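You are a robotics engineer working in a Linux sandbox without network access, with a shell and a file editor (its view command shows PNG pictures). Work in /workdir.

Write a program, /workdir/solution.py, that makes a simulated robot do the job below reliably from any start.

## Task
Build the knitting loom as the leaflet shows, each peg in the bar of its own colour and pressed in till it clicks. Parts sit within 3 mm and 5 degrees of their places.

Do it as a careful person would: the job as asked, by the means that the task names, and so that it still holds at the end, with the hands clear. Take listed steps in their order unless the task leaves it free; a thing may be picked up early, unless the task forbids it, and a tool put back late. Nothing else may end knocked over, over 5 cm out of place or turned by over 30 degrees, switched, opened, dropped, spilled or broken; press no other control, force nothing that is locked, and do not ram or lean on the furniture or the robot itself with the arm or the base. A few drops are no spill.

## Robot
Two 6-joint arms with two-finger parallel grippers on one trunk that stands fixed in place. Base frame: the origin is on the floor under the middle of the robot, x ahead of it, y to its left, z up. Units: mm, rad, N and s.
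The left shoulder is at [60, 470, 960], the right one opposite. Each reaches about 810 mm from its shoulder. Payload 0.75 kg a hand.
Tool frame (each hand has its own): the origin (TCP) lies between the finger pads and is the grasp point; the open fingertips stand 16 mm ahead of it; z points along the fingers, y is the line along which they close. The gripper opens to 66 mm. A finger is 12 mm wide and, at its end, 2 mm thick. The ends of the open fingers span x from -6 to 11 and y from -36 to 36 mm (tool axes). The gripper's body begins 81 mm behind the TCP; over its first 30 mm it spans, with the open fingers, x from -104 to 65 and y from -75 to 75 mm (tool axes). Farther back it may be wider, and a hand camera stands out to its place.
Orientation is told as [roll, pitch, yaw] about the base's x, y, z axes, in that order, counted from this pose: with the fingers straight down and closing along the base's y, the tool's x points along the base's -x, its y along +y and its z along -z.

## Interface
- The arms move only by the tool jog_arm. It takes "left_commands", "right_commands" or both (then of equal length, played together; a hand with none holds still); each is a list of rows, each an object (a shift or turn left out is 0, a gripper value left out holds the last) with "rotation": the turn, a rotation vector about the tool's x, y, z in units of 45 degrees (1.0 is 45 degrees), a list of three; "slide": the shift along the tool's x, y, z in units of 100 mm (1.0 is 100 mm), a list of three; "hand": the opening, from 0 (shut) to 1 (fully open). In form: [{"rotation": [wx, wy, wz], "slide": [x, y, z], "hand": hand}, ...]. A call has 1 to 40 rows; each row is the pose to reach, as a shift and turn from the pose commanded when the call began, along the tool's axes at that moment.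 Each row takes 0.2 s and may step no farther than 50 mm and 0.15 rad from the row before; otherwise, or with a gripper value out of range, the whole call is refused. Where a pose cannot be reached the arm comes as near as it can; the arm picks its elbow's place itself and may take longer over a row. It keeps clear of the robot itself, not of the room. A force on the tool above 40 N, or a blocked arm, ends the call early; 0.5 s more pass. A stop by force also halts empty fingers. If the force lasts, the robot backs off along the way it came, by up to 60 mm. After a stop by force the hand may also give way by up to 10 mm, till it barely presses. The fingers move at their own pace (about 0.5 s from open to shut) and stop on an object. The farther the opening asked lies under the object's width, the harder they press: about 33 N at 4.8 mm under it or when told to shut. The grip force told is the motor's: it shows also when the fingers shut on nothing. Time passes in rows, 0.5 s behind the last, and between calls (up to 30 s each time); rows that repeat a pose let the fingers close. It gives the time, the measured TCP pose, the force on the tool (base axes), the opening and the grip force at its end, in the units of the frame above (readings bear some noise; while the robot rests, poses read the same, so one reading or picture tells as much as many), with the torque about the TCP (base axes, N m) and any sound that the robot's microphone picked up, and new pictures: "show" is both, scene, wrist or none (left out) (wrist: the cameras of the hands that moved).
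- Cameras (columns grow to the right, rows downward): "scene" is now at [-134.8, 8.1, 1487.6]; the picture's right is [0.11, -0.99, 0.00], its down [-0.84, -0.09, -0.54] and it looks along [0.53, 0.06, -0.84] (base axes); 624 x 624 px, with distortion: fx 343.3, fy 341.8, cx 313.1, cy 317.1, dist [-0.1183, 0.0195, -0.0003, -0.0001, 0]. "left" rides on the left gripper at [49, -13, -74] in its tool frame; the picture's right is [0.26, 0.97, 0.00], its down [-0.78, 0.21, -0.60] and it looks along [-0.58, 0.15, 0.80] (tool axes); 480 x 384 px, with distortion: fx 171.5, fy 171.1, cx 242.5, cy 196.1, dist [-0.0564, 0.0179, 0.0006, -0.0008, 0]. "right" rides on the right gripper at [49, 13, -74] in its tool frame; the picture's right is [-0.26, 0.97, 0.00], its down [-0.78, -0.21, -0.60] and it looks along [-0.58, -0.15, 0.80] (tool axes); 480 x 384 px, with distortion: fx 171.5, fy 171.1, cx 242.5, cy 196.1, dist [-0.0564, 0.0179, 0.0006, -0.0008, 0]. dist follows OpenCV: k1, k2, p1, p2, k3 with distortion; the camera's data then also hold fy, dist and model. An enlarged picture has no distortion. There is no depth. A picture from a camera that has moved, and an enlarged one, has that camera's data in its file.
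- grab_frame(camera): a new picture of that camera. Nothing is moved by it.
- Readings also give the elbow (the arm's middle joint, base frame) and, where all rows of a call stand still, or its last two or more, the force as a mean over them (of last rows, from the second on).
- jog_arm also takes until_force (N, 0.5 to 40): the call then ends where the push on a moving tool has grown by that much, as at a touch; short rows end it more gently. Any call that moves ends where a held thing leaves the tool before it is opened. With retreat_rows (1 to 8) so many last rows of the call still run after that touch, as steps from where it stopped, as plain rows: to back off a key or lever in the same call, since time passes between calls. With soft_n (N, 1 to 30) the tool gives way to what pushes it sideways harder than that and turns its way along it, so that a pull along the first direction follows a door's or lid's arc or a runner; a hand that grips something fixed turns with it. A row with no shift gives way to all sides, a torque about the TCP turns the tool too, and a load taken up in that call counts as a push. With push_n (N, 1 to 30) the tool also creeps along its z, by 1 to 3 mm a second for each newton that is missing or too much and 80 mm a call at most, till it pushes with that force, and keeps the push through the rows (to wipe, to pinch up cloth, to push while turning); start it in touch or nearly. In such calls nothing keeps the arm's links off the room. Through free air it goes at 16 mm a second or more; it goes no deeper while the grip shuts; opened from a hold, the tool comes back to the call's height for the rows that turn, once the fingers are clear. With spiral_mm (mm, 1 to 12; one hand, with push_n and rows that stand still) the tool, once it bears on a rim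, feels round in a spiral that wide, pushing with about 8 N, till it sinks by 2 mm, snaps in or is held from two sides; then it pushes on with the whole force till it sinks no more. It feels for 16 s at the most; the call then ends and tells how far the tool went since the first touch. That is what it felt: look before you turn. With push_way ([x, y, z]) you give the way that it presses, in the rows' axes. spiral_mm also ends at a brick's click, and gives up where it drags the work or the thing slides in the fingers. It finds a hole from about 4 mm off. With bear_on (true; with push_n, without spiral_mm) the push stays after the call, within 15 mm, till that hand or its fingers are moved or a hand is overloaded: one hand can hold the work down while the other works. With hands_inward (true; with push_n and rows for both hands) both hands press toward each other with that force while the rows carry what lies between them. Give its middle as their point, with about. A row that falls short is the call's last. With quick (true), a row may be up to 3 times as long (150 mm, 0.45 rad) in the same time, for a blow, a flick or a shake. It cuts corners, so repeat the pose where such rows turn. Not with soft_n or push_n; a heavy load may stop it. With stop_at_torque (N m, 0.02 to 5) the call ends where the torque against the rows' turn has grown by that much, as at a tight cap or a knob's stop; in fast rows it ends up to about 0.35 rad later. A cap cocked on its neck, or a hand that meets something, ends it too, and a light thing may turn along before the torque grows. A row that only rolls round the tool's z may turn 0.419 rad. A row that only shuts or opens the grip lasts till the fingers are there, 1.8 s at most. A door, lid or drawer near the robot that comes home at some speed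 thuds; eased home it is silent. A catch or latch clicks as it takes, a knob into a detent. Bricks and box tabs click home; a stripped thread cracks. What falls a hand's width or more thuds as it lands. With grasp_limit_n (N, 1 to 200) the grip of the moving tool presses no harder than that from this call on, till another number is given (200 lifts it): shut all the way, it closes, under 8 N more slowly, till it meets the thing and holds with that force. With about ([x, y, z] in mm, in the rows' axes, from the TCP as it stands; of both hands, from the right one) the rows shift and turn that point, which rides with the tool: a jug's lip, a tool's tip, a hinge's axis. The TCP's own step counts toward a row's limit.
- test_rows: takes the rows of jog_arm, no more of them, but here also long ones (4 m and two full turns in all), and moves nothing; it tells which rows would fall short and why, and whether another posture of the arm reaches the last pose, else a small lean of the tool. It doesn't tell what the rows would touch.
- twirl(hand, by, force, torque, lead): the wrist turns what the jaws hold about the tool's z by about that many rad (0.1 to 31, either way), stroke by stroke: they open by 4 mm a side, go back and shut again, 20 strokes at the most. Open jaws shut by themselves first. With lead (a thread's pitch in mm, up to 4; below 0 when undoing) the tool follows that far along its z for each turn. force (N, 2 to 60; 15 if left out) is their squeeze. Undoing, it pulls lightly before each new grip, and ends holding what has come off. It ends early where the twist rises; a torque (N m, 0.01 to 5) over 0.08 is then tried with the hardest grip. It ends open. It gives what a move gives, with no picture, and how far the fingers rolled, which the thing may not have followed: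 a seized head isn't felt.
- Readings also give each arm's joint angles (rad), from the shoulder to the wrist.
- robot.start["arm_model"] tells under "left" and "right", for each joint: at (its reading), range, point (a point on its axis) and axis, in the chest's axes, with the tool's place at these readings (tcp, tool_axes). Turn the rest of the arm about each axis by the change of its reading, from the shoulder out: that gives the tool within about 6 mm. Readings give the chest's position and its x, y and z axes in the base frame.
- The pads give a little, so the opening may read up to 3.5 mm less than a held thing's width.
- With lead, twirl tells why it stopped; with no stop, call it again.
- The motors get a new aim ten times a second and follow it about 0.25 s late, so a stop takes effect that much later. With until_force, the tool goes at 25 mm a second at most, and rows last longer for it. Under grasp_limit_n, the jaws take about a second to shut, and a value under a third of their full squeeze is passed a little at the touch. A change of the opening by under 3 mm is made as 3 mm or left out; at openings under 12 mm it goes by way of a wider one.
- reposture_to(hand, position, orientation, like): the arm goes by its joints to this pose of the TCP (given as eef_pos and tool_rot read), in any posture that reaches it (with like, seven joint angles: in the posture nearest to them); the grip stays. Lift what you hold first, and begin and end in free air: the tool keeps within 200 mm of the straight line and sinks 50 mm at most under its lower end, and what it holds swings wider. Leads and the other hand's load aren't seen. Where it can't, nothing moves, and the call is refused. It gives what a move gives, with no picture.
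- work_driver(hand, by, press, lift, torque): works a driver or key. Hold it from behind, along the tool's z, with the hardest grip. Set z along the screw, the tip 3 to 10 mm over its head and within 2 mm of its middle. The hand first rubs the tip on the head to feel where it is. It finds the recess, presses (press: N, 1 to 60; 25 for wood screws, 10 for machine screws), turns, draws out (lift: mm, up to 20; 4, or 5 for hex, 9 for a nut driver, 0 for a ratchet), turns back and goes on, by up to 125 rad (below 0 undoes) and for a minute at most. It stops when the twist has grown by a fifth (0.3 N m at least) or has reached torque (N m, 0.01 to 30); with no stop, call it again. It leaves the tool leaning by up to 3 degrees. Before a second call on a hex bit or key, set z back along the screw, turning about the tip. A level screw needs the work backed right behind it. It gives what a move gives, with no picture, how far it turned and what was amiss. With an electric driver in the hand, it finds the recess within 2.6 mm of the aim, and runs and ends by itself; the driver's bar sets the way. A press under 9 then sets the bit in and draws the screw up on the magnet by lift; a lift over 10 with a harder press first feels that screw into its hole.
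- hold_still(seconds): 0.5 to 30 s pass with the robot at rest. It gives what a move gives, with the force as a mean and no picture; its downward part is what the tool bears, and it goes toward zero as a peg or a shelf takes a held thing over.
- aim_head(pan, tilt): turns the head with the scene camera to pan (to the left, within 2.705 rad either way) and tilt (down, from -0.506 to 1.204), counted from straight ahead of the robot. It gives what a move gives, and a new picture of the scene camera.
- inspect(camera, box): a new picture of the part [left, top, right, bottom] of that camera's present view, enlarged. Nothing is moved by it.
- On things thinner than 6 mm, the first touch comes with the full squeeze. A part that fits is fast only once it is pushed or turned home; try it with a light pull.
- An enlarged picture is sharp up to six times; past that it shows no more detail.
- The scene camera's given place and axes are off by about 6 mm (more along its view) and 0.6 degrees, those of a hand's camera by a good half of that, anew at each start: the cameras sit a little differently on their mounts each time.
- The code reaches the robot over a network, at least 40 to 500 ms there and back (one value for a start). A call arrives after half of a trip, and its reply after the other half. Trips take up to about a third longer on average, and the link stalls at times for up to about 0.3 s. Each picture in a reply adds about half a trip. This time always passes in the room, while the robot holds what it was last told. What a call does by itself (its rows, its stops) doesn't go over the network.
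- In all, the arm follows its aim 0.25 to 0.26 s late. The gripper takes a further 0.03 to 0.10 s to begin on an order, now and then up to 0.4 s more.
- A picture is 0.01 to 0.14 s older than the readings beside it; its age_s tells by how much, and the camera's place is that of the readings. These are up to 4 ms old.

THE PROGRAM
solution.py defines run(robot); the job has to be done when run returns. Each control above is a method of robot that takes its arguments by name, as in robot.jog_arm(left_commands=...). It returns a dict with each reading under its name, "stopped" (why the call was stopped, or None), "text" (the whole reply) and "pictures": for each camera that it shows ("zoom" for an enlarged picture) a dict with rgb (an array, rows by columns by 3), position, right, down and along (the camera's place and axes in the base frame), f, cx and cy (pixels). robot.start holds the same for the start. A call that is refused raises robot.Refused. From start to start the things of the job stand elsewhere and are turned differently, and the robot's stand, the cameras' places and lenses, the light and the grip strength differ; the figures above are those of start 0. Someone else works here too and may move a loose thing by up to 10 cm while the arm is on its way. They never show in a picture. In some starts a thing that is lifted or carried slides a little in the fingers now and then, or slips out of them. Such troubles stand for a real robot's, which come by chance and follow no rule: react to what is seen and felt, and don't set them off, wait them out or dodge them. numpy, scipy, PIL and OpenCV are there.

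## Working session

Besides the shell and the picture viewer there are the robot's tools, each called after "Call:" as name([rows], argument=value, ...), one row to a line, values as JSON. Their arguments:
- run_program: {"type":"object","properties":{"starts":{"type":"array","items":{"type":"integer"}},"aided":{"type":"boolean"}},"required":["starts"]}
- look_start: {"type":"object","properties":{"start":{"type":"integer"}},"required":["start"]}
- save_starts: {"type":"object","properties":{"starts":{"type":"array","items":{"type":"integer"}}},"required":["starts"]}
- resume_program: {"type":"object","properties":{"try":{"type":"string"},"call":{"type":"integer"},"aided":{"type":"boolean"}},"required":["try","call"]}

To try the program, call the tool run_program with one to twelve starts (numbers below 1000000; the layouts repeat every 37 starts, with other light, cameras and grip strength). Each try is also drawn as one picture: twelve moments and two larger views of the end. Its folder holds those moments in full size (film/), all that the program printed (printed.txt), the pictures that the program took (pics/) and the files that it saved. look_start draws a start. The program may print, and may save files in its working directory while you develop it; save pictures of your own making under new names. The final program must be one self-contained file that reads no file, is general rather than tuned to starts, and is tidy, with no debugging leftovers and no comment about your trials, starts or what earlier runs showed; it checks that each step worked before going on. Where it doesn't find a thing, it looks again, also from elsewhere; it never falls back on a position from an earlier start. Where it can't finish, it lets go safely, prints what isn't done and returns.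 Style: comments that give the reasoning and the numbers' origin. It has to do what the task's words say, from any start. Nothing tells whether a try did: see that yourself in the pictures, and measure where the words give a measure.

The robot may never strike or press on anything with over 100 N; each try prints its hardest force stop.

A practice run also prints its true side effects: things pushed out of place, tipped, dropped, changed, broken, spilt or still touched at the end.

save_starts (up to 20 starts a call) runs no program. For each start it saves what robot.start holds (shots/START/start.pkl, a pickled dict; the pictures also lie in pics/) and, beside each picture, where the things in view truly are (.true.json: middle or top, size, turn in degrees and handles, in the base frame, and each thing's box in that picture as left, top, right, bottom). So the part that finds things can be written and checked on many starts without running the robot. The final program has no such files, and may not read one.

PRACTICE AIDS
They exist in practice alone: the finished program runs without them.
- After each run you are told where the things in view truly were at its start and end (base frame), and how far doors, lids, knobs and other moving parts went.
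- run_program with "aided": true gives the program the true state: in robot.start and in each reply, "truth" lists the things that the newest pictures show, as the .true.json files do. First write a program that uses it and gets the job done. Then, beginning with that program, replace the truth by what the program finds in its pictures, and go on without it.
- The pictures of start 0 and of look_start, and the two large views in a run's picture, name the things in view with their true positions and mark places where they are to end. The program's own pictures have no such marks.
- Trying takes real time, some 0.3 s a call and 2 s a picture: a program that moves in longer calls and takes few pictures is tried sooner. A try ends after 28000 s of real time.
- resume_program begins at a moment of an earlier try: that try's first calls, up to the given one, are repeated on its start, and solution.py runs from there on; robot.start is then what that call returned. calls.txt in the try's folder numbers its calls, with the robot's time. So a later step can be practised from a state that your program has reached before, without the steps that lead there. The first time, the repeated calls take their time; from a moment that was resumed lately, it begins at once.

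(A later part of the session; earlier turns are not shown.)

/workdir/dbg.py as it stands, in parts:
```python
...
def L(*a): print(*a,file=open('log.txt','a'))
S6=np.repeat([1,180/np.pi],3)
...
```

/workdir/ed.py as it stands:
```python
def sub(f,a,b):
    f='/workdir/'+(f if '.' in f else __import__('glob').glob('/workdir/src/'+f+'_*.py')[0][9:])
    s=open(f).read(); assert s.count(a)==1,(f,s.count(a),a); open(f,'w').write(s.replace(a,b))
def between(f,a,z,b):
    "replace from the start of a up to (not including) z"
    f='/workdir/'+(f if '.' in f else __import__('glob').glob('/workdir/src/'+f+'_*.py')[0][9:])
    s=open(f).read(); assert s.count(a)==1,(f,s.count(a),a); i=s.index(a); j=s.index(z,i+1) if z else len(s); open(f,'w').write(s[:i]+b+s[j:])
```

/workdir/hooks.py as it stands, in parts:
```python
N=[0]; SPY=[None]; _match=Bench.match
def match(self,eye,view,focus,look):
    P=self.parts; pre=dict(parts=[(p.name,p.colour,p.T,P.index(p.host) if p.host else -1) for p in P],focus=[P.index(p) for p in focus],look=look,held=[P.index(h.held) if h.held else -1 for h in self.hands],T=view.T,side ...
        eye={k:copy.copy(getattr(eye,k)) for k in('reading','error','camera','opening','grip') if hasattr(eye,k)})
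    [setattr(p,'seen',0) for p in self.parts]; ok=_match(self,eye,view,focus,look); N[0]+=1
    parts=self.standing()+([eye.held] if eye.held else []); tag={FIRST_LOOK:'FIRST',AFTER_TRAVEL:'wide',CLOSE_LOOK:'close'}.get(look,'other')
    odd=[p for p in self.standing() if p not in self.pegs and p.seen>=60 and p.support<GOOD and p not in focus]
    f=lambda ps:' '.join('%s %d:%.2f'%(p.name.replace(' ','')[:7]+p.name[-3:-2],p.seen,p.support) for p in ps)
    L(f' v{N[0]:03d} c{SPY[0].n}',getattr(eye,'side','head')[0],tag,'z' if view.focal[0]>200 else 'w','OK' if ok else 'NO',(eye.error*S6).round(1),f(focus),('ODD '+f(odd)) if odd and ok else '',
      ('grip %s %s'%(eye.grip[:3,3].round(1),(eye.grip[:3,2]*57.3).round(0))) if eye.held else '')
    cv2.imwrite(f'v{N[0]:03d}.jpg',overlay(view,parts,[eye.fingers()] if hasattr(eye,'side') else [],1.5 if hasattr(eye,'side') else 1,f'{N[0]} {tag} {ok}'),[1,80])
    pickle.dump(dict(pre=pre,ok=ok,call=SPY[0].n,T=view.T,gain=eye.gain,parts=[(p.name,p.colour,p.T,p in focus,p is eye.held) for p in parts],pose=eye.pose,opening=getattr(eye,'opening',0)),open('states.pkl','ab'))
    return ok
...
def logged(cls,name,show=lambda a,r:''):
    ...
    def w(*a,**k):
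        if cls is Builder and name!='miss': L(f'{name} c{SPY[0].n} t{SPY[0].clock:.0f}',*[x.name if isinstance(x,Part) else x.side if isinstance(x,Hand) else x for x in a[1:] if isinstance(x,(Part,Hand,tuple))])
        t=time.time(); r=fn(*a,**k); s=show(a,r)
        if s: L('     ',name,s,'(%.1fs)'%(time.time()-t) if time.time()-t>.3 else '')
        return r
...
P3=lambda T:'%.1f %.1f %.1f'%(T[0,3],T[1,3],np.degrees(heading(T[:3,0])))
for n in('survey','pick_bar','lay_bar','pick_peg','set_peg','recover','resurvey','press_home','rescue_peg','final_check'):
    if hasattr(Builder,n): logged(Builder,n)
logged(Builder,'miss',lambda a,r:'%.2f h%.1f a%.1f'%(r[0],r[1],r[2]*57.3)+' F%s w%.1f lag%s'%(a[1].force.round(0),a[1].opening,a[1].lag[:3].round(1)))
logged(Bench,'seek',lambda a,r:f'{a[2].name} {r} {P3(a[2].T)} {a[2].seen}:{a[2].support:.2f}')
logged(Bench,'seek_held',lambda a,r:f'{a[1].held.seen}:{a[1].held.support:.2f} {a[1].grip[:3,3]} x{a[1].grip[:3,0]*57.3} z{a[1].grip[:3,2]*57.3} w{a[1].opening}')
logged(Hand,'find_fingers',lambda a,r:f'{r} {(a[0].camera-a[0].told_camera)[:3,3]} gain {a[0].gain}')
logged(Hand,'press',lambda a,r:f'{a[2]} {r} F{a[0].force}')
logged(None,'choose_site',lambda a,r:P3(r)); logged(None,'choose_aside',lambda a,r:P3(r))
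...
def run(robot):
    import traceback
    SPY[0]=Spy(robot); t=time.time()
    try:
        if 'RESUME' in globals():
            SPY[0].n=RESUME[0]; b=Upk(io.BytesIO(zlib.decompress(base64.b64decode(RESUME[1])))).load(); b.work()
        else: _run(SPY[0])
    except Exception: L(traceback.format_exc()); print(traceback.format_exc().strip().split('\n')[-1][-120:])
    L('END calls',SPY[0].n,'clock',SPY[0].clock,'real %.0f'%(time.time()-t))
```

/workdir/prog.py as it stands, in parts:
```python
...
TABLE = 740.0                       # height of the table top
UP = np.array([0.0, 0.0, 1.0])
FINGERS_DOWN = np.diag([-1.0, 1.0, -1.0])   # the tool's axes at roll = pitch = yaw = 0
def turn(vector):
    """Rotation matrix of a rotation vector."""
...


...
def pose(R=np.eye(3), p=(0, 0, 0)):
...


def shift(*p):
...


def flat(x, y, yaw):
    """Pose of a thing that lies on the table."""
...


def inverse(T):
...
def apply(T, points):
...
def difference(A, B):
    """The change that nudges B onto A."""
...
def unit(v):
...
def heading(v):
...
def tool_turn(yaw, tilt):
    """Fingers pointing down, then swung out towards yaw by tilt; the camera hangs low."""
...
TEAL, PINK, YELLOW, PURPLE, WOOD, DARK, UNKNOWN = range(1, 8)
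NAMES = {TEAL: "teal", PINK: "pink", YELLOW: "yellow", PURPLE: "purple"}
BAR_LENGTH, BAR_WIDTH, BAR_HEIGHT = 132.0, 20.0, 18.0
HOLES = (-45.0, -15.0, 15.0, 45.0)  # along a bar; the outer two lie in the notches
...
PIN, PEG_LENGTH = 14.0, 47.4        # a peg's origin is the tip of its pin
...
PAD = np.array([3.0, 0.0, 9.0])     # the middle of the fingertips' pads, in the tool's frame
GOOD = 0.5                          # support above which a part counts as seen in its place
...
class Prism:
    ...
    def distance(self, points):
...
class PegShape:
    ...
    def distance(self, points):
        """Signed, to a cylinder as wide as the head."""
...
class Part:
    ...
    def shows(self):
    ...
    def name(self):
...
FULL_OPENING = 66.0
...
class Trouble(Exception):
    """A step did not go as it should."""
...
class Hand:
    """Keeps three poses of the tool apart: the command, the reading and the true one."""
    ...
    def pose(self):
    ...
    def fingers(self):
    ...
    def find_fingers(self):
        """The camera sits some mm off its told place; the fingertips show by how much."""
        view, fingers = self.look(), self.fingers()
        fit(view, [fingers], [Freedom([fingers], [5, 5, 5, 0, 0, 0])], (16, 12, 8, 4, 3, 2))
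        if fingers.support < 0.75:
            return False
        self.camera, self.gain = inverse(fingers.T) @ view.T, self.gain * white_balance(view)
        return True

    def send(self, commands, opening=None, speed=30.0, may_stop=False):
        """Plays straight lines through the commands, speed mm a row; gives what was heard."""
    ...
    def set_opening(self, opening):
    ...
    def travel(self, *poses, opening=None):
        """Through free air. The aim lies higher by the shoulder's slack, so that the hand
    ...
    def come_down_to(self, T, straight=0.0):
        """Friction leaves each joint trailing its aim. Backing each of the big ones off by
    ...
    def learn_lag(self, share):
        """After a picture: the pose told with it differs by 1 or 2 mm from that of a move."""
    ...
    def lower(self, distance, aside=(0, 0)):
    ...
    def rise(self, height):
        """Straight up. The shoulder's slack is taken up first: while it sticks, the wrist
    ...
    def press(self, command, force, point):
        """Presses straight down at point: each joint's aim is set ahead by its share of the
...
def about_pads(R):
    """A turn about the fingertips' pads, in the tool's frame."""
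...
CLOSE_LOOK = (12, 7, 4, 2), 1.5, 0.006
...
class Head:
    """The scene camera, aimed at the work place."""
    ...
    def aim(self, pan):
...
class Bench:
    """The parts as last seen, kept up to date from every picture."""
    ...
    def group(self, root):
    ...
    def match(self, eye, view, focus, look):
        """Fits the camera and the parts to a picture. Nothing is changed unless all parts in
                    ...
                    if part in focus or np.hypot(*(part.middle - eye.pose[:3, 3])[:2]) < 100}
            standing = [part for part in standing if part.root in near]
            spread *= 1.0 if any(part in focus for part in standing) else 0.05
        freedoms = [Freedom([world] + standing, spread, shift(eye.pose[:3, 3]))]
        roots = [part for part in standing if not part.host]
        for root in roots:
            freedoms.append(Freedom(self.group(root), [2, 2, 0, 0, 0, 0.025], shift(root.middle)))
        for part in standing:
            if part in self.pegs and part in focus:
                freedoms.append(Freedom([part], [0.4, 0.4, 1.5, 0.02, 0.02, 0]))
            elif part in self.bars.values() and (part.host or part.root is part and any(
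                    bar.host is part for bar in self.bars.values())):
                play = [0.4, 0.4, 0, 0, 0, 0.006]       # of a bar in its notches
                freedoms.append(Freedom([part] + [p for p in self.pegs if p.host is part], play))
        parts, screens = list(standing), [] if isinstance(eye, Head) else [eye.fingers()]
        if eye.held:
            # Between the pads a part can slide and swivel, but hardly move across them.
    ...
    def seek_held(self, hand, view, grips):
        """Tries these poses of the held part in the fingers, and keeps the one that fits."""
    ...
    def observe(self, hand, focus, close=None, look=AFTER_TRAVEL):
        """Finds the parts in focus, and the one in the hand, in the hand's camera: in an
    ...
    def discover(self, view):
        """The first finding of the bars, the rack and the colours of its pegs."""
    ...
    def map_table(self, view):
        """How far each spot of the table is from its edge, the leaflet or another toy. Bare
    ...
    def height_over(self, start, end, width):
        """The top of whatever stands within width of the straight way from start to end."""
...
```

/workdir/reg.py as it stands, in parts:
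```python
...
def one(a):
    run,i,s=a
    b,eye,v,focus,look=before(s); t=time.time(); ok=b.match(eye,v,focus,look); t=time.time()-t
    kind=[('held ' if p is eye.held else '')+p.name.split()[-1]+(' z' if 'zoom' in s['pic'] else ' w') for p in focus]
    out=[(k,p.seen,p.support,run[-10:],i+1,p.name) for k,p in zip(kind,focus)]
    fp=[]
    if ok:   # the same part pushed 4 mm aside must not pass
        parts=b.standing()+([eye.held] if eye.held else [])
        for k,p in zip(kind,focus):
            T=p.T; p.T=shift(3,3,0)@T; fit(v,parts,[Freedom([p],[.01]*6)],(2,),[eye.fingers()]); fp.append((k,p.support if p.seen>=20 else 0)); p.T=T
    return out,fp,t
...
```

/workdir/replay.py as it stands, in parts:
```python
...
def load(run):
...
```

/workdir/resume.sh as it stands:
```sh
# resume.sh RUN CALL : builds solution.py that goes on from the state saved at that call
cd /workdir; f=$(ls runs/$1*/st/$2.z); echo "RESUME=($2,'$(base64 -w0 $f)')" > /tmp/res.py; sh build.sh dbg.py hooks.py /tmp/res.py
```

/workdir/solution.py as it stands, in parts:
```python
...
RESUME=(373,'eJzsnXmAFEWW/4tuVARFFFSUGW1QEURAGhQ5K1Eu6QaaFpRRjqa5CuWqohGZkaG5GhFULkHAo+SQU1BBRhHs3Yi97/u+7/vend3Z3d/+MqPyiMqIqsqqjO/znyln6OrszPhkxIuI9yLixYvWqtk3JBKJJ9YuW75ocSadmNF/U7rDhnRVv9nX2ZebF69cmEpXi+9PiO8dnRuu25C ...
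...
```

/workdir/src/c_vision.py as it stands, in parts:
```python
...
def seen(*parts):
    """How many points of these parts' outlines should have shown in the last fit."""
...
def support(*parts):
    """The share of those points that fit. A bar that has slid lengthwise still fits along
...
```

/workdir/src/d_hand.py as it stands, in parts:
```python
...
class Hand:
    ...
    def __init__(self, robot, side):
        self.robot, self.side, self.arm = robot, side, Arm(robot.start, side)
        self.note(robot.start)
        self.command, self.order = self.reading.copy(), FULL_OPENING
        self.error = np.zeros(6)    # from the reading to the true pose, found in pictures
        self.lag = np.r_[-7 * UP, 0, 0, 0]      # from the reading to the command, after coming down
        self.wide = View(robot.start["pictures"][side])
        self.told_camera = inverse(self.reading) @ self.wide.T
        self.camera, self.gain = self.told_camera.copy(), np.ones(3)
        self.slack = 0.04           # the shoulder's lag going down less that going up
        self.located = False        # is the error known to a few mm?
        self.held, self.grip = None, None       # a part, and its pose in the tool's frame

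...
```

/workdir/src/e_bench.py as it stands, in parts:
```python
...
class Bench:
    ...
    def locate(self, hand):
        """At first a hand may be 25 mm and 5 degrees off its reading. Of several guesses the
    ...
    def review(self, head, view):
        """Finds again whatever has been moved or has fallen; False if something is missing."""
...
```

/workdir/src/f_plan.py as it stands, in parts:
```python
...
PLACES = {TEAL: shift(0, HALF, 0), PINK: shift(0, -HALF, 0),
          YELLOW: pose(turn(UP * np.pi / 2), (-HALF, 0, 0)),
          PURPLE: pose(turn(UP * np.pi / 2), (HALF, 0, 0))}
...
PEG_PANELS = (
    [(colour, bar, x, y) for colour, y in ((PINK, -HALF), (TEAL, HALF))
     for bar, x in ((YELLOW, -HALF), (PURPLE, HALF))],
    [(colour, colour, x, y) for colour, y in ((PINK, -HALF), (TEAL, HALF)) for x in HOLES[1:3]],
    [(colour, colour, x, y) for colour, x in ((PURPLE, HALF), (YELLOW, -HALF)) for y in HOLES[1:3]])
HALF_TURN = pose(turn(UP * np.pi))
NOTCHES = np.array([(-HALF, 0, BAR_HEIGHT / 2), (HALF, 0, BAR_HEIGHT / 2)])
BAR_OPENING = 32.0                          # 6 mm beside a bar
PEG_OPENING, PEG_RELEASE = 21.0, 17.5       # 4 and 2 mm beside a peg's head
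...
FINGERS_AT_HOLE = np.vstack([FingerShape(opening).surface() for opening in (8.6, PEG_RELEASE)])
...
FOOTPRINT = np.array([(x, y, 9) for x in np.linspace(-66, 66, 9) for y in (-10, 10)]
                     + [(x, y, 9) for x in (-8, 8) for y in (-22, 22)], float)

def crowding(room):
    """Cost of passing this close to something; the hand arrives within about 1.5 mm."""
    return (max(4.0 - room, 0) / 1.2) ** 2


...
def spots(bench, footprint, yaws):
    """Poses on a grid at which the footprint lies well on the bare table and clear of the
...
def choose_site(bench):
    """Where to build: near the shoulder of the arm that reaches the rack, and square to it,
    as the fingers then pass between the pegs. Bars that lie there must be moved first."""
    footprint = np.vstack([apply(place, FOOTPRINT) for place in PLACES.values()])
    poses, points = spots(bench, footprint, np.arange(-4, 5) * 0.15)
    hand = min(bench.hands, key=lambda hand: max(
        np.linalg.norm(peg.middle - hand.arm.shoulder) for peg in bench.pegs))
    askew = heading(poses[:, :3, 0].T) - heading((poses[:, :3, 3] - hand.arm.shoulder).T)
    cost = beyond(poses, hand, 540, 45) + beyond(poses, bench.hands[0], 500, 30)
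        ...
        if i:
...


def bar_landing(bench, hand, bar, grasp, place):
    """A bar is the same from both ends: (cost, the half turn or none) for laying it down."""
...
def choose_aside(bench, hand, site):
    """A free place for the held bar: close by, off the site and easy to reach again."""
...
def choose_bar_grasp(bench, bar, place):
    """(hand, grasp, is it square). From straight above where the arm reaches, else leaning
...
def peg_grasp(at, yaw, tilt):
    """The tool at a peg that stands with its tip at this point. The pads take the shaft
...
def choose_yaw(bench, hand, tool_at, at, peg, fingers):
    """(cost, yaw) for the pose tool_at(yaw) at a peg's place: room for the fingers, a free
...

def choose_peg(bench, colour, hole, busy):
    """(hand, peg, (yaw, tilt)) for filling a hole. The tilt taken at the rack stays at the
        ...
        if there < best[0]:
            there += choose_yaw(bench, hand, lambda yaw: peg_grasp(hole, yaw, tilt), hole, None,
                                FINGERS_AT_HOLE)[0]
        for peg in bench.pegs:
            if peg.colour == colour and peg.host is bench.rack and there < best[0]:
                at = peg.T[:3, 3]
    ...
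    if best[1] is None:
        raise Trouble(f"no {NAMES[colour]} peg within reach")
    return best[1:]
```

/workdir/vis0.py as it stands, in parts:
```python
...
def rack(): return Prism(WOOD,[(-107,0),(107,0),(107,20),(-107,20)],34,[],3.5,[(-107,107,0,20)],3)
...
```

```bash
cd /workdir; cat > src/g_build.py <<'EOF'
# ---------------------------------------------------------------- the job

def around(point, reach, low, high):
    """Corners of a box for an enlarged picture."""
    return point + np.array(list(product((-reach, reach), (-reach, reach), (low, high))))


class Builder:
    def __init__(self, robot):
        self.bench, self.head = Bench(), Head(robot)
        self.hands = self.bench.hands = [Hand(robot, side) for side in ("left", "right")]
        self.troubles = Trouble, robot.Refused
        self.site, self.busy = None, None
        self.joined = []                        # the colours of the bars that are in place
        self.placed, self.clicked = {}, set()   # the pegs by their holes; the holes that are done

    def holder(self):
        return next((hand for hand in self.hands if hand.held), None)

    # ------------------------------------------------------------ moving

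    def park(self, hand):
        """High and to the side: out of the head camera's view and of the other arm's way."""
        rest = pose(FINGERS_DOWN, (230, np.sign(hand.arm.shoulder[1]) * 330, 1130))
        if np.linalg.norm(hand.pose[:3, 3] - rest[:3, 3]) > 60:
            hand.travel(shift(max(900 - hand.pose[2, 3], 0) * UP) @ hand.pose, rest)
        if hand.held:
            hand.held.T = hand.pose @ hand.grip

    def get_clear(self, hand):
        """From wherever a step ended. Fingers that have shut on nothing have lost their load."""
        if hand.order == 0:
            hand.set_opening(0)
            if hand.held and hand.opening < 4:
                print(f"The {hand.held.name} has slipped out of the fingers.")
                hand.held = None
            if not hand.held:
                hand.set_opening(min(hand.opening + 12, FULL_OPENING))
        if hand.pose[2, 3] < TABLE + 70:
            hand.rise(45)
        self.park(hand)

    def calibrate(self, hand):
        """The black fingertips show only against something light, so several places are tried."""
        side = np.sign(hand.arm.shoulder[1])
        for x, y, yaw in ((230, 330, 0), (330, 180, -0.5), (400, 120, 0), (330, 150, -1.0)):
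            hand.travel(pose(tool_turn(side * yaw, 0), (x, side * y, 1130)), opening=FULL_OPENING)
            if hand.find_fingers():
                return self.park(hand)
        raise Trouble("cannot see the fingertips")

    def move_over(self, hand, goal, focus, opening=None):
        """To 45 mm above the goal, low but clear of all that stands on the way, and looks."""
        if self.busy not in (hand, None):
            self.park(self.busy)
        self.busy = hand
        if not hand.located:
            hand.travel(shift(120 * UP) @ goal, opening=opening)
            self.bench.locate(hand)
        start, end = hand.pose, shift(45 * UP) @ goal
        hanging = 45 if hand.held in self.bench.pegs else 25
        safe = self.bench.height_over(start[:3, 3], end[:3, 3], 90) + hanging + 12
        hand.travel(*[shift(max(safe - T[2, 3], 0) * UP) @ T for T in (start, end)], opening=opening)
        hand.come_down_to(end)
        self.bench.observe(hand, focus)
        hand.learn_lag(1.0)

    def miss(self, hand, goal):
        """(sideways, height, angle) by which the hand, or what it holds, is off its goal."""
        points = [PAD]
        if hand.held:
            points = apply(hand.grip, [(0, 0, 0)] if hand.held in self.bench.pegs else NOTCHES)
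        off = apply(hand.pose, points) - apply(goal, points)
        return (np.hypot(*off.T[:2]).max(), off[:, 2].max(),
                np.linalg.norm(difference(hand.pose, goal)[3:]))

    def settle(self, hand, goal, height, tolerance, look):
        """Comes down to a height over goal() and looks, till the hand stands plumb over it."""
        for attempt in range(10):
            hand.come_down_to(shift(height * UP) @ goal())
            look()
            hand.learn_lag(0.5)
            sideways, above, angle = self.miss(hand, goal())
            allowed = tolerance * (1 + 0.12 * attempt)
            if sideways < allowed and abs(above - height) < 2 + allowed and angle < 0.03 + allowed / 100:
                return above
        raise Trouble("the hand does not settle")

    def still_there(self, part, before):
        """A grasp that was chosen for another place is void."""
        change = difference(part.T, before)
        if np.linalg.norm(change[:3]) > 12 or abs(change[5]) > 0.2 and part not in self.bench.pegs:
            raise Trouble(f"the {part.name} has been moved")

    def take(self, hand, part, least, most):
        hand.set_opening(0)
        if not least < hand.opening < most:
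            raise Trouble(f"no grip on the {part.name}")
        hand.held, hand.grip, part.host = part, inverse(hand.pose) @ part.T, None

    def let_go(self, hand, opening, T, host=None):
        hand.held.T, hand.held.host, hand.held = T, host, None
        hand.set_opening(opening)

    # ------------------------------------------------------------ looking round

    def survey(self):
        """With the arms out of the way, the head camera finds where everything is, and so
        how far the job has come."""
        bench, head = self.bench, self.head
        for hand in self.hands:
            self.get_clear(hand)
        if not self.placed:
            for bar in bench.bars.values():
                bar.host = None         # till a peg pins them, each may have moved by itself
        for pan in (0.1, -0.1, 0.3):
            head.aim(pan)
            view = head.look([(x, y, TABLE) for x in (230, 720) for y in (-170, 330)])
            if (bench.table is not None or bench.discover(view)) and bench.review(head, view):
                break
        else:
            raise Trouble("cannot find all the parts")
        if bench.table is None:
            bench.map_table(view)
        if self.site is None or bench.rack.distance(apply(self.site, LOOM_FOOTPRINT)).min() < 8:
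            self.site = choose_site(bench)
        if self.joined:
            bench.match(head, head.look(around(self.frame()[:3, 3], 70, 0, 50)), [], CLOSE_LOOK)
        if not self.placed:
            self.check_bars()
        self.check_pegs()

    def check_bars(self):
        """Pink must lie where the notches of a cross bar still find it. A cross bar that lies
        in its notches proves as much at its own end."""
        crossed = [colour for colour in (YELLOW, PURPLE) if self.off_place(colour) < 2.2]
        allowed = (1.4, 1.4 if self.bench.doubt else 2.2, np.inf)[len(crossed)]
        self.joined = [TEAL] if crossed or self.off_place(TEAL) < 8 else []
        if self.joined and self.off_place(PINK) < allowed:
            self.joined += [PINK] + crossed
        for colour in self.joined[1:]:
            self.bench.bars[colour].host = self.bench.bars[TEAL]

    def check_pegs(self):
        """A peg that has not clicked stands 4 mm higher than one that is home."""
        for hole, peg in self.placed.items():
            proud = peg.T[2, 3] - self.seat(hole)[2]
            if shows(peg) and proud < 1.5:
                self.clicked.add(hole)
            elif shows(peg) and proud > 3.0:
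                self.clicked.discard(hole)

    # ------------------------------------------------------------ the bars

    def frame(self):
        """The loom's pose: teal sets it, whichever way round that bar lies."""
        teal = self.bench.bars[TEAL].T
        return (teal if teal[:3, 0] @ self.site[:3, 0] > 0 else teal @ HALF_TURN) @ inverse(PLACES[TEAL])

    def place_of(self, colour):
        """The cross bars go where the notches really are."""
        place = (self.site if colour == TEAL else self.frame()) @ PLACES[colour]
        if colour in (TEAL, PINK):
            return place
        ends = [min(apply(self.bench.bars[under].T, NOTCHES),
                    key=lambda notch: np.linalg.norm(notch - place[:3, 3])) for under in (PINK, TEAL)]
        return flat(*np.mean(ends, 0)[:2], heading(ends[1] - ends[0]))

    def off_place(self, colour):
        """Lengthwise counts half: that only skews the square, within the notches' play."""
        here = apply(inverse(self.place_of(colour)) @ self.bench.bars[colour].T, NOTCHES)
        return min(np.linalg.norm((ends - NOTCHES) * (0.5, 1, 1), axis=1).max()
                   for ends in (here, here[::-1]))

    def pick_bar(self, bar, place):
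        """Gives the hand, and whether its grip is square enough for laying the bar exactly."""
        hand, grasp, square = choose_bar_grasp(self.bench, bar, place)
        planned = bar.T

        def look():
            self.bench.observe(hand, [bar], look=CLOSE_LOOK)
            self.still_there(bar, planned)
        self.move_over(hand, bar.T @ grasp, [bar], BAR_OPENING if square else FULL_OPENING)
        self.still_there(bar, planned)
        hand.lower(self.settle(hand, lambda: bar.T @ grasp, 22, 2.0, look))
        look()
        self.take(hand, bar, 15, 34)
        hand.rise(35)
        # The pads centre the bar and turn it square to themselves, or part of the way.
        across = hand.grip[:3, 1] * np.sign(hand.grip[1, 1])
        askew = unit(np.cross(across, (0, 1, 0))) * np.arccos(min(across[1], 1))
        grips = [about_pads(turn(askew * share)) @ hand.grip for share in (1, 0.7, 0.4, 0)]
        self.bench.seek_held(hand, hand.look(), grips)
        return hand, square

    def lay_bar(self, hand, place, guides):
        """Lays the held bar at place(), which is reckoned from the guides."""
        bar, crossing = hand.held, len(guides) > 1
        flip = bar_landing(self.bench, hand, bar, inverse(hand.grip), place())[1]
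        goal = lambda: place() @ flip @ inverse(hand.grip)
        # The fingers hide all but the guide that lies under the camera.
        eye = (goal() @ hand.camera)[:3, 3]
        focus = sorted(guides, key=lambda guide: np.linalg.norm(guide.middle - eye))[:1]
        look = lambda: self.bench.observe(hand, focus, look=CLOSE_LOOK)
        # The way down, as (height, miss allowed). Crossing bars may clash at their corners
        # below 18 mm; at 9 the notches engage, and their chamfers take up 1.5 mm. The last
        # stage stops short of the table, as a blocked arm pushes outward.
        stages = ((12.5, 1.0), (5, 2.5), (0.3, 3.0)) if crossing else ((0.8, 0.9 if guides else 4.0),)
        self.move_over(hand, goal(), focus)
        blocked = 0
        for attempt in range(6):
            above = self.settle(hand, goal, 22 if crossing else 6, 0.8 if guides else 2.5, look)
            for stage, (height, allowed) in enumerate(stages):
                hand.lower(above - height, (goal() - hand.pose)[:2, 3] * (stage == 0))
                look()
                sideways, above, _ = self.miss(hand, goal())
                if above > height + 2.5 or sideways > allowed * (1 + 0.12 * attempt):
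                    break
            else:
                self.let_go(hand, BAR_OPENING, flat(*bar.T[:2, 3], heading(bar.T[:3, 0])))
                return hand.rise(40)
            hand.rise(20 if crossing else 6)
            blocked += stage > 0
            if blocked > 1:
                break
        raise Trouble(f"the {bar.name} does not go into its place")

    def add_bar(self, colour):
        """One move towards having this bar in its place."""
        bars, hand, square = self.bench.bars, self.holder(), True
        bar, footprint = bars[colour], apply(self.place_of(colour), FOOTPRINT)
        in_the_way = [other for other in bars.values() if other is not bar
                      and other.colour not in self.joined and other.distance(footprint).min() < 12]
        if not hand:
            hand, square = (self.pick_bar(in_the_way[-1], None) if in_the_way
                            else self.pick_bar(bar, self.place_of(colour)))
        if hand.held is bar and square and not in_the_way:
            self.lay_bar(hand, lambda: self.place_of(colour), [bars[guide] for guide in self.joined[:2]])
        else:
            aside = choose_aside(self.bench, hand, self.site)
            self.lay_bar(hand, lambda: aside, [])

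    # ------------------------------------------------------------ the pegs

    def seat(self, hole):
        """Where the tip of a peg is when it is home in this hole."""
        tips = apply(self.bench.bars[hole[1]].T, [(x, 0, BAR_HEIGHT - PIN) for x in HOLES])
        return tips[np.linalg.norm(tips - apply(self.frame(), (*hole[2:], 0)), axis=1).argmin()]

    def grip_peg(self, pegs, hole):
        """Takes hold of the handiest of these standing pegs; gives the hand."""
        hand, peg, (yaw, tilt) = choose_peg(self.bench, pegs, self.seat(hole), self.busy)
        goal = lambda: peg_grasp(peg.T[:3, 3], yaw, tilt)
        planned = peg.T

        def look():
            self.bench.observe(hand, [peg], around(peg.T[:3, 3], 30, 14, 55))
            self.still_there(peg, planned)
        self.move_over(hand, goal(), [peg.root], PEG_OPENING)
        self.still_there(peg, planned)
        hand.lower(self.settle(hand, goal, 26, 1.2, look))
        look()
        self.take(hand, peg, 6, 13)
        hand.grip[1, 3] -= apply(hand.grip, 35 * UP)[1]
        return hand

    def pick_peg(self, hole):
        hand = self.grip_peg([peg for peg in self.bench.pegs
                              if peg.colour == hole[0] and peg.host is self.bench.rack], hole)
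        hand.rise(50)
        self.bench.observe(hand, [], around(apply(hand.pose @ hand.grip, (0, 0, 0)), 15, 0, 50))
        return hand

    def set_peg(self, hand, hole):
        peg, loom = hand.held, self.bench.bars[TEAL]

        def tool_at(yaw):
            """The tool when the peg, as it now sits in the fingers, stands in its hole."""
            axis = hand.grip[:3, 2]
            R = tool_turn(yaw, np.arctan2(-axis[0], -axis[2]))
            R = turn(np.cross(R @ axis, UP)) @ R
            return pose(R, self.seat(hole) - R @ hand.grip[:3, 3])
        yaw = choose_yaw(self.bench, hand, tool_at, self.seat(hole), peg, FINGERS_AT_HOLE)[1]
        goal = lambda: tool_at(yaw)
        close = lambda: around(self.seat(hole), 28, 5, 50)
        look = lambda: self.bench.observe(hand, [loom], close())
        self.move_over(hand, shift(PIN * UP) @ goal(), [loom])
        self.settle(hand, goal, PIN + 18, 4.0, look)
        for _ in range(5):
            above = self.settle(hand, goal, PIN + 5, 0.7, look)
            home = shift(-above * UP) @ hand.command
            heard = hand.lower(above - 5)
            self.bench.match(hand, hand.look(close()), [loom], CLOSE_LOOK)
            if self.miss(hand, goal())[1] < PIN - 2:
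                return self.press_peg(hand, hole, home, heard)
            hand.rise(15)
        raise Trouble(f"the {peg.name} does not find its hole")

    def press_peg(self, hand, hole, home, heard=""):
        """The pin resists over its last 4 mm and clicks at 12 to 15 N."""
        peg = hand.held
        for force in (16, 23, 30):
            if "snap" not in heard:
                heard += hand.press(home, force, self.seat(hole))
        self.placed[hole] = peg
        if "snap" in heard:
            self.clicked.add(hole)
        hand.send([home] * 3, speed=10.0, may_stop=True)
        self.let_go(hand, PEG_RELEASE, shift(self.seat(hole)), self.bench.bars[hole[1]])
        hand.rise(45)
        if hole not in self.clicked:
            raise Trouble(f"the {peg.name} did not click")

    def add_peg(self, holes):
        """The far holes first, so that no peg stands between the camera and a hole."""
        hand = self.holder()
        holes = [hole for hole in holes if not hand or hole[0] == hand.held.colour] or holes
        hole = max(holes, key=lambda hole: np.linalg.norm(self.seat(hole) - self.hands[1].arm.shoulder))
        if hole in self.placed:
            hand = self.grip_peg([self.placed[hole]], hole)
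            self.press_peg(hand, hole, shift(-4 * UP) @ hand.command)
        else:
            self.set_peg(hand or self.pick_peg(hole), hole)

    # ------------------------------------------------------------ step by step

    def bars_left(self):
        return [colour for colour in PLACES if colour not in self.joined]

    def holes_left(self, panels=PEG_PANELS):
        return [hole for panel in panels for hole in panel if hole not in self.clicked]

    def step(self):
        """Does the next thing that the leaflet asks for. True if the head is to check it:
        a peg is heard to click, but a bar is not, and the finished loom gets a last look."""
        if self.bars_left():
            self.add_bar(self.bars_left()[0])
            return True
        self.add_peg(next(filter(None, (self.holes_left([panel]) for panel in PEG_PANELS))))
        return not self.holes_left()

    def work(self, check=True):
        """Sixteen steps build the loom; the rest are for clearing the site and for troubles."""
        for _ in range(45):
            try:
                for hand in self.hands:
                    if not hand.calibrated:
                        self.calibrate(hand)
                if check:
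                    self.survey()
                    if not self.bars_left() and not self.holes_left():
                        return True
                check, self.bench.doubt = self.step(), 0.0
            except self.troubles as trouble:
                print(f"Looking again: {trouble}.")
                check, self.bench.doubt = True, 2.0
                for hand in self.hands:
                    hand.located = False
        return False

    def give_up(self):
        """Sets down what is still held on a free spot, clears the hands and tells what is left."""
        for hand in self.hands:
            try:
                self.get_clear(hand)
                if hand.held:
                    spot = choose_aside(self.bench, hand, self.site)
                    goal = spot @ bar_landing(self.bench, hand, hand.held, inverse(hand.grip), spot)[1]
                    hand.travel(shift(100 * UP) @ goal @ inverse(hand.grip))
                    hand.come_down_to(goal @ inverse(hand.grip))
                    self.let_go(hand, BAR_OPENING, goal)
                    self.get_clear(hand)
            except self.troubles as trouble:
                print(f"The {hand.side} hand is not clear: {trouble}.")
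        print("Not done:", ", ".join([f"the {NAMES[colour]} bar" for colour in self.bars_left()]
                                     + [f"a {NAMES[hole[0]]} peg" for hole in self.holes_left()])
              or "the last check")


def run(robot):
    builder = Builder(robot)
    if builder.work():
        print("The loom is built: four bars joined and twelve pegs clicked in.")
    else:
        builder.give_up()
EOF
cat > /tmp/e.py <<'EOF'
from ed import *
sub('d','''        self.located = False        # is the error known to a few mm?
''','''        self.calibrated, self.located = False, False    # are camera and error known?
''')
sub('d','''        return True

    def send''','''        self.calibrated = True
        return True

    def send''')
sub('e','if part in self.pegs and part in focus:','if part in self.pegs and part.host and (part in focus or not by_hand and part.host is not self.rack):')
sub('f','''

def crowding(room):''','''LOOM_FOOTPRINT = np.vstack([apply(place, FOOTPRINT) for place in PLACES.values()])


def crowding(room):''')
sub('f','''    footprint = np.vstack([apply(place, FOOTPRINT) for place in PLACES.values()])
    poses, points = spots(bench, footprint, np''','''    poses, points = spots(bench, LOOM_FOOTPRINT, np''')
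sub('f','def choose_peg(bench, colour, hole, busy):','def choose_peg(bench, pegs, hole, busy):')
sub('f','''        for peg in bench.pegs:
            if peg.colour == colour and peg.host is bench.rack and there < best[0]:''','''        for peg in pegs:
            if there < best[0]:''')
sub('f','raise Trouble(f"no {NAMES[colour]} peg within reach")','raise Trouble("no peg of the right colour within reach")')
sub('f','''hole, None,
                                FINGERS_AT_HOLE)[0]''','''hole, pegs[0],
                                FINGERS_AT_HOLE)[0]''') if 0 else None
s=open('hooks.py').read()
s=s.replace("[setattr(p,'seen',0) for p in self.parts]","[setattr(p,'tally',0*p.tally) for p in self.parts]")
s=s.replace("p.seen>=60 and p.support<GOOD","seen(p)>=60 and support(p)<.4").replace("p.name[-3:-2],p.seen,p.support)","p.name[-3:-2],seen(*self.group(p)),support(*self.group(p)))")
s=s.replace("f(focus),","f(focus if hasattr(eye,'side') else [p for p in parts if not p.host]),")
s=s.replace("{a[2].seen}:{a[2].support:.2f}","{seen(a[2]):.0f}:{support(a[2]):.2f}").replace("{a[1].held.seen}:{a[1].held.support:.2f}","{seen(a[1].held):.0f}:{support(a[1].held):.2f}")
s=s.replace("'recover','resurvey','press_home','rescue_peg','final_check'","'press_peg','rescue_peg','give_up'")
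s=s.replace("logged(Hand,'press'","""logged(Bench,'locate',lambda a,r:str((a[1].error*S6).round(1)))
logged(Builder,'check_bars',lambda a,r:f'{a[0].joined} '+' '.join('%.2f'%a[0].off_place(c) for c in PLACES))
logged(Builder,'check_pegs',lambda a,r:' '.join('%.1f/%.2f'%(p.T[2,3]-a[0].seat(h)[2],support(p)) for h,p in a[0].placed.items()))
_print=print
def print(*a,**k):
    if 'file' not in k: L('PRINT',*a)
    _print(*a,**k)
logged(Hand,'press'""").replace("if cls is Builder and name!='miss':","if cls is Builder and name not in('miss','check_bars','check_pegs','press_peg'):").replace("b.work()","b.work(RESUME[2:]==(1,)) or b.give_up()")
open('hooks.py','w').write(s)
s=open('reg.py').read()
s=s.replace("p.seen,p.support,run","seen(*b.group(p)),support(*b.group(p)),run").replace("p.support if p.seen>=20","support(p) if seen(p)>=20")
open('reg.py','w').write(s)
EOF
python3 /tmp/e.py; sh build.sh dbg.py hooks.py; python3 -m pyflakes prog.py 2>&1 | head; python3 -c "exec(open('/workdir/solution.py').read())"; sed -n '/^def choose_peg/,$p' src/f_plan.py
```

```text
python3.13: No module named pyflakes
def choose_peg(bench, pegs, hole, busy):
    """(hand, peg, (yaw, tilt)) for filling a hole. The tilt taken at the rack stays at the
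    hole, and the hand that is at work is preferred."""
    best = np.inf, None, None, None
    for hand, tilt in product(bench.hands, (0.55, 0.45, 0.65, 0.35, 0.72)):
        there = ((tilt - 0.52) / 0.15) ** 2 + 1.5 * (hand is not busy) + bench.whim()
        if there < best[0]:
            there += choose_yaw(bench, hand, lambda yaw: peg_grasp(hole, yaw, tilt), hole, None,
                                FINGERS_AT_HOLE)[0]
        for peg in pegs:
            if there < best[0]:
                at = peg.T[:3, 3]
                cost, yaw = choose_yaw(bench, hand, lambda yaw: peg_grasp(at, yaw, tilt), at, peg,
                                       FINGERS_AT_PEG)
                if there + cost < best[0]:
                    best = there + cost, hand, peg, (yaw, tilt)
    if best[1] is None:
        raise Trouble("no peg of the right colour within reach")
    return best[1:]
```

```bash
cd /workdir && ls && wc -l src/*.py && cat build.sh
```

```text
build.sh
cat0.sh
dbg.py
e1.py
e2.py
ed.py
hooks.py
kin0.py
lib0.py
m.png
m2.png
mont.py
pics
plot.py
prog.py
reg.py
replay.py
resume.sh
runs
shots
sl.sh
solution.py
src
start0
t1.pkl
t1.py
t2.py
t3.py
t4.py
t5.py
t6.py
t7.py
t8.py
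t9.py
tab.py
vis0.py
x1.py
   94 src/a_geom.py
  224 src/b_shapes.py
  260 src/c_vision.py
  239 src/d_hand.py
  238 src/e_bench.py
  169 src/f_plan.py
  385 src/g_build.py
 1609 total
# usage: build.sh [dev files...]  -> solution.py
cd /workdir; cat src/[a-z]_*.py "$@" > solution.py; cat src/[a-z]_*.py > prog.py
```

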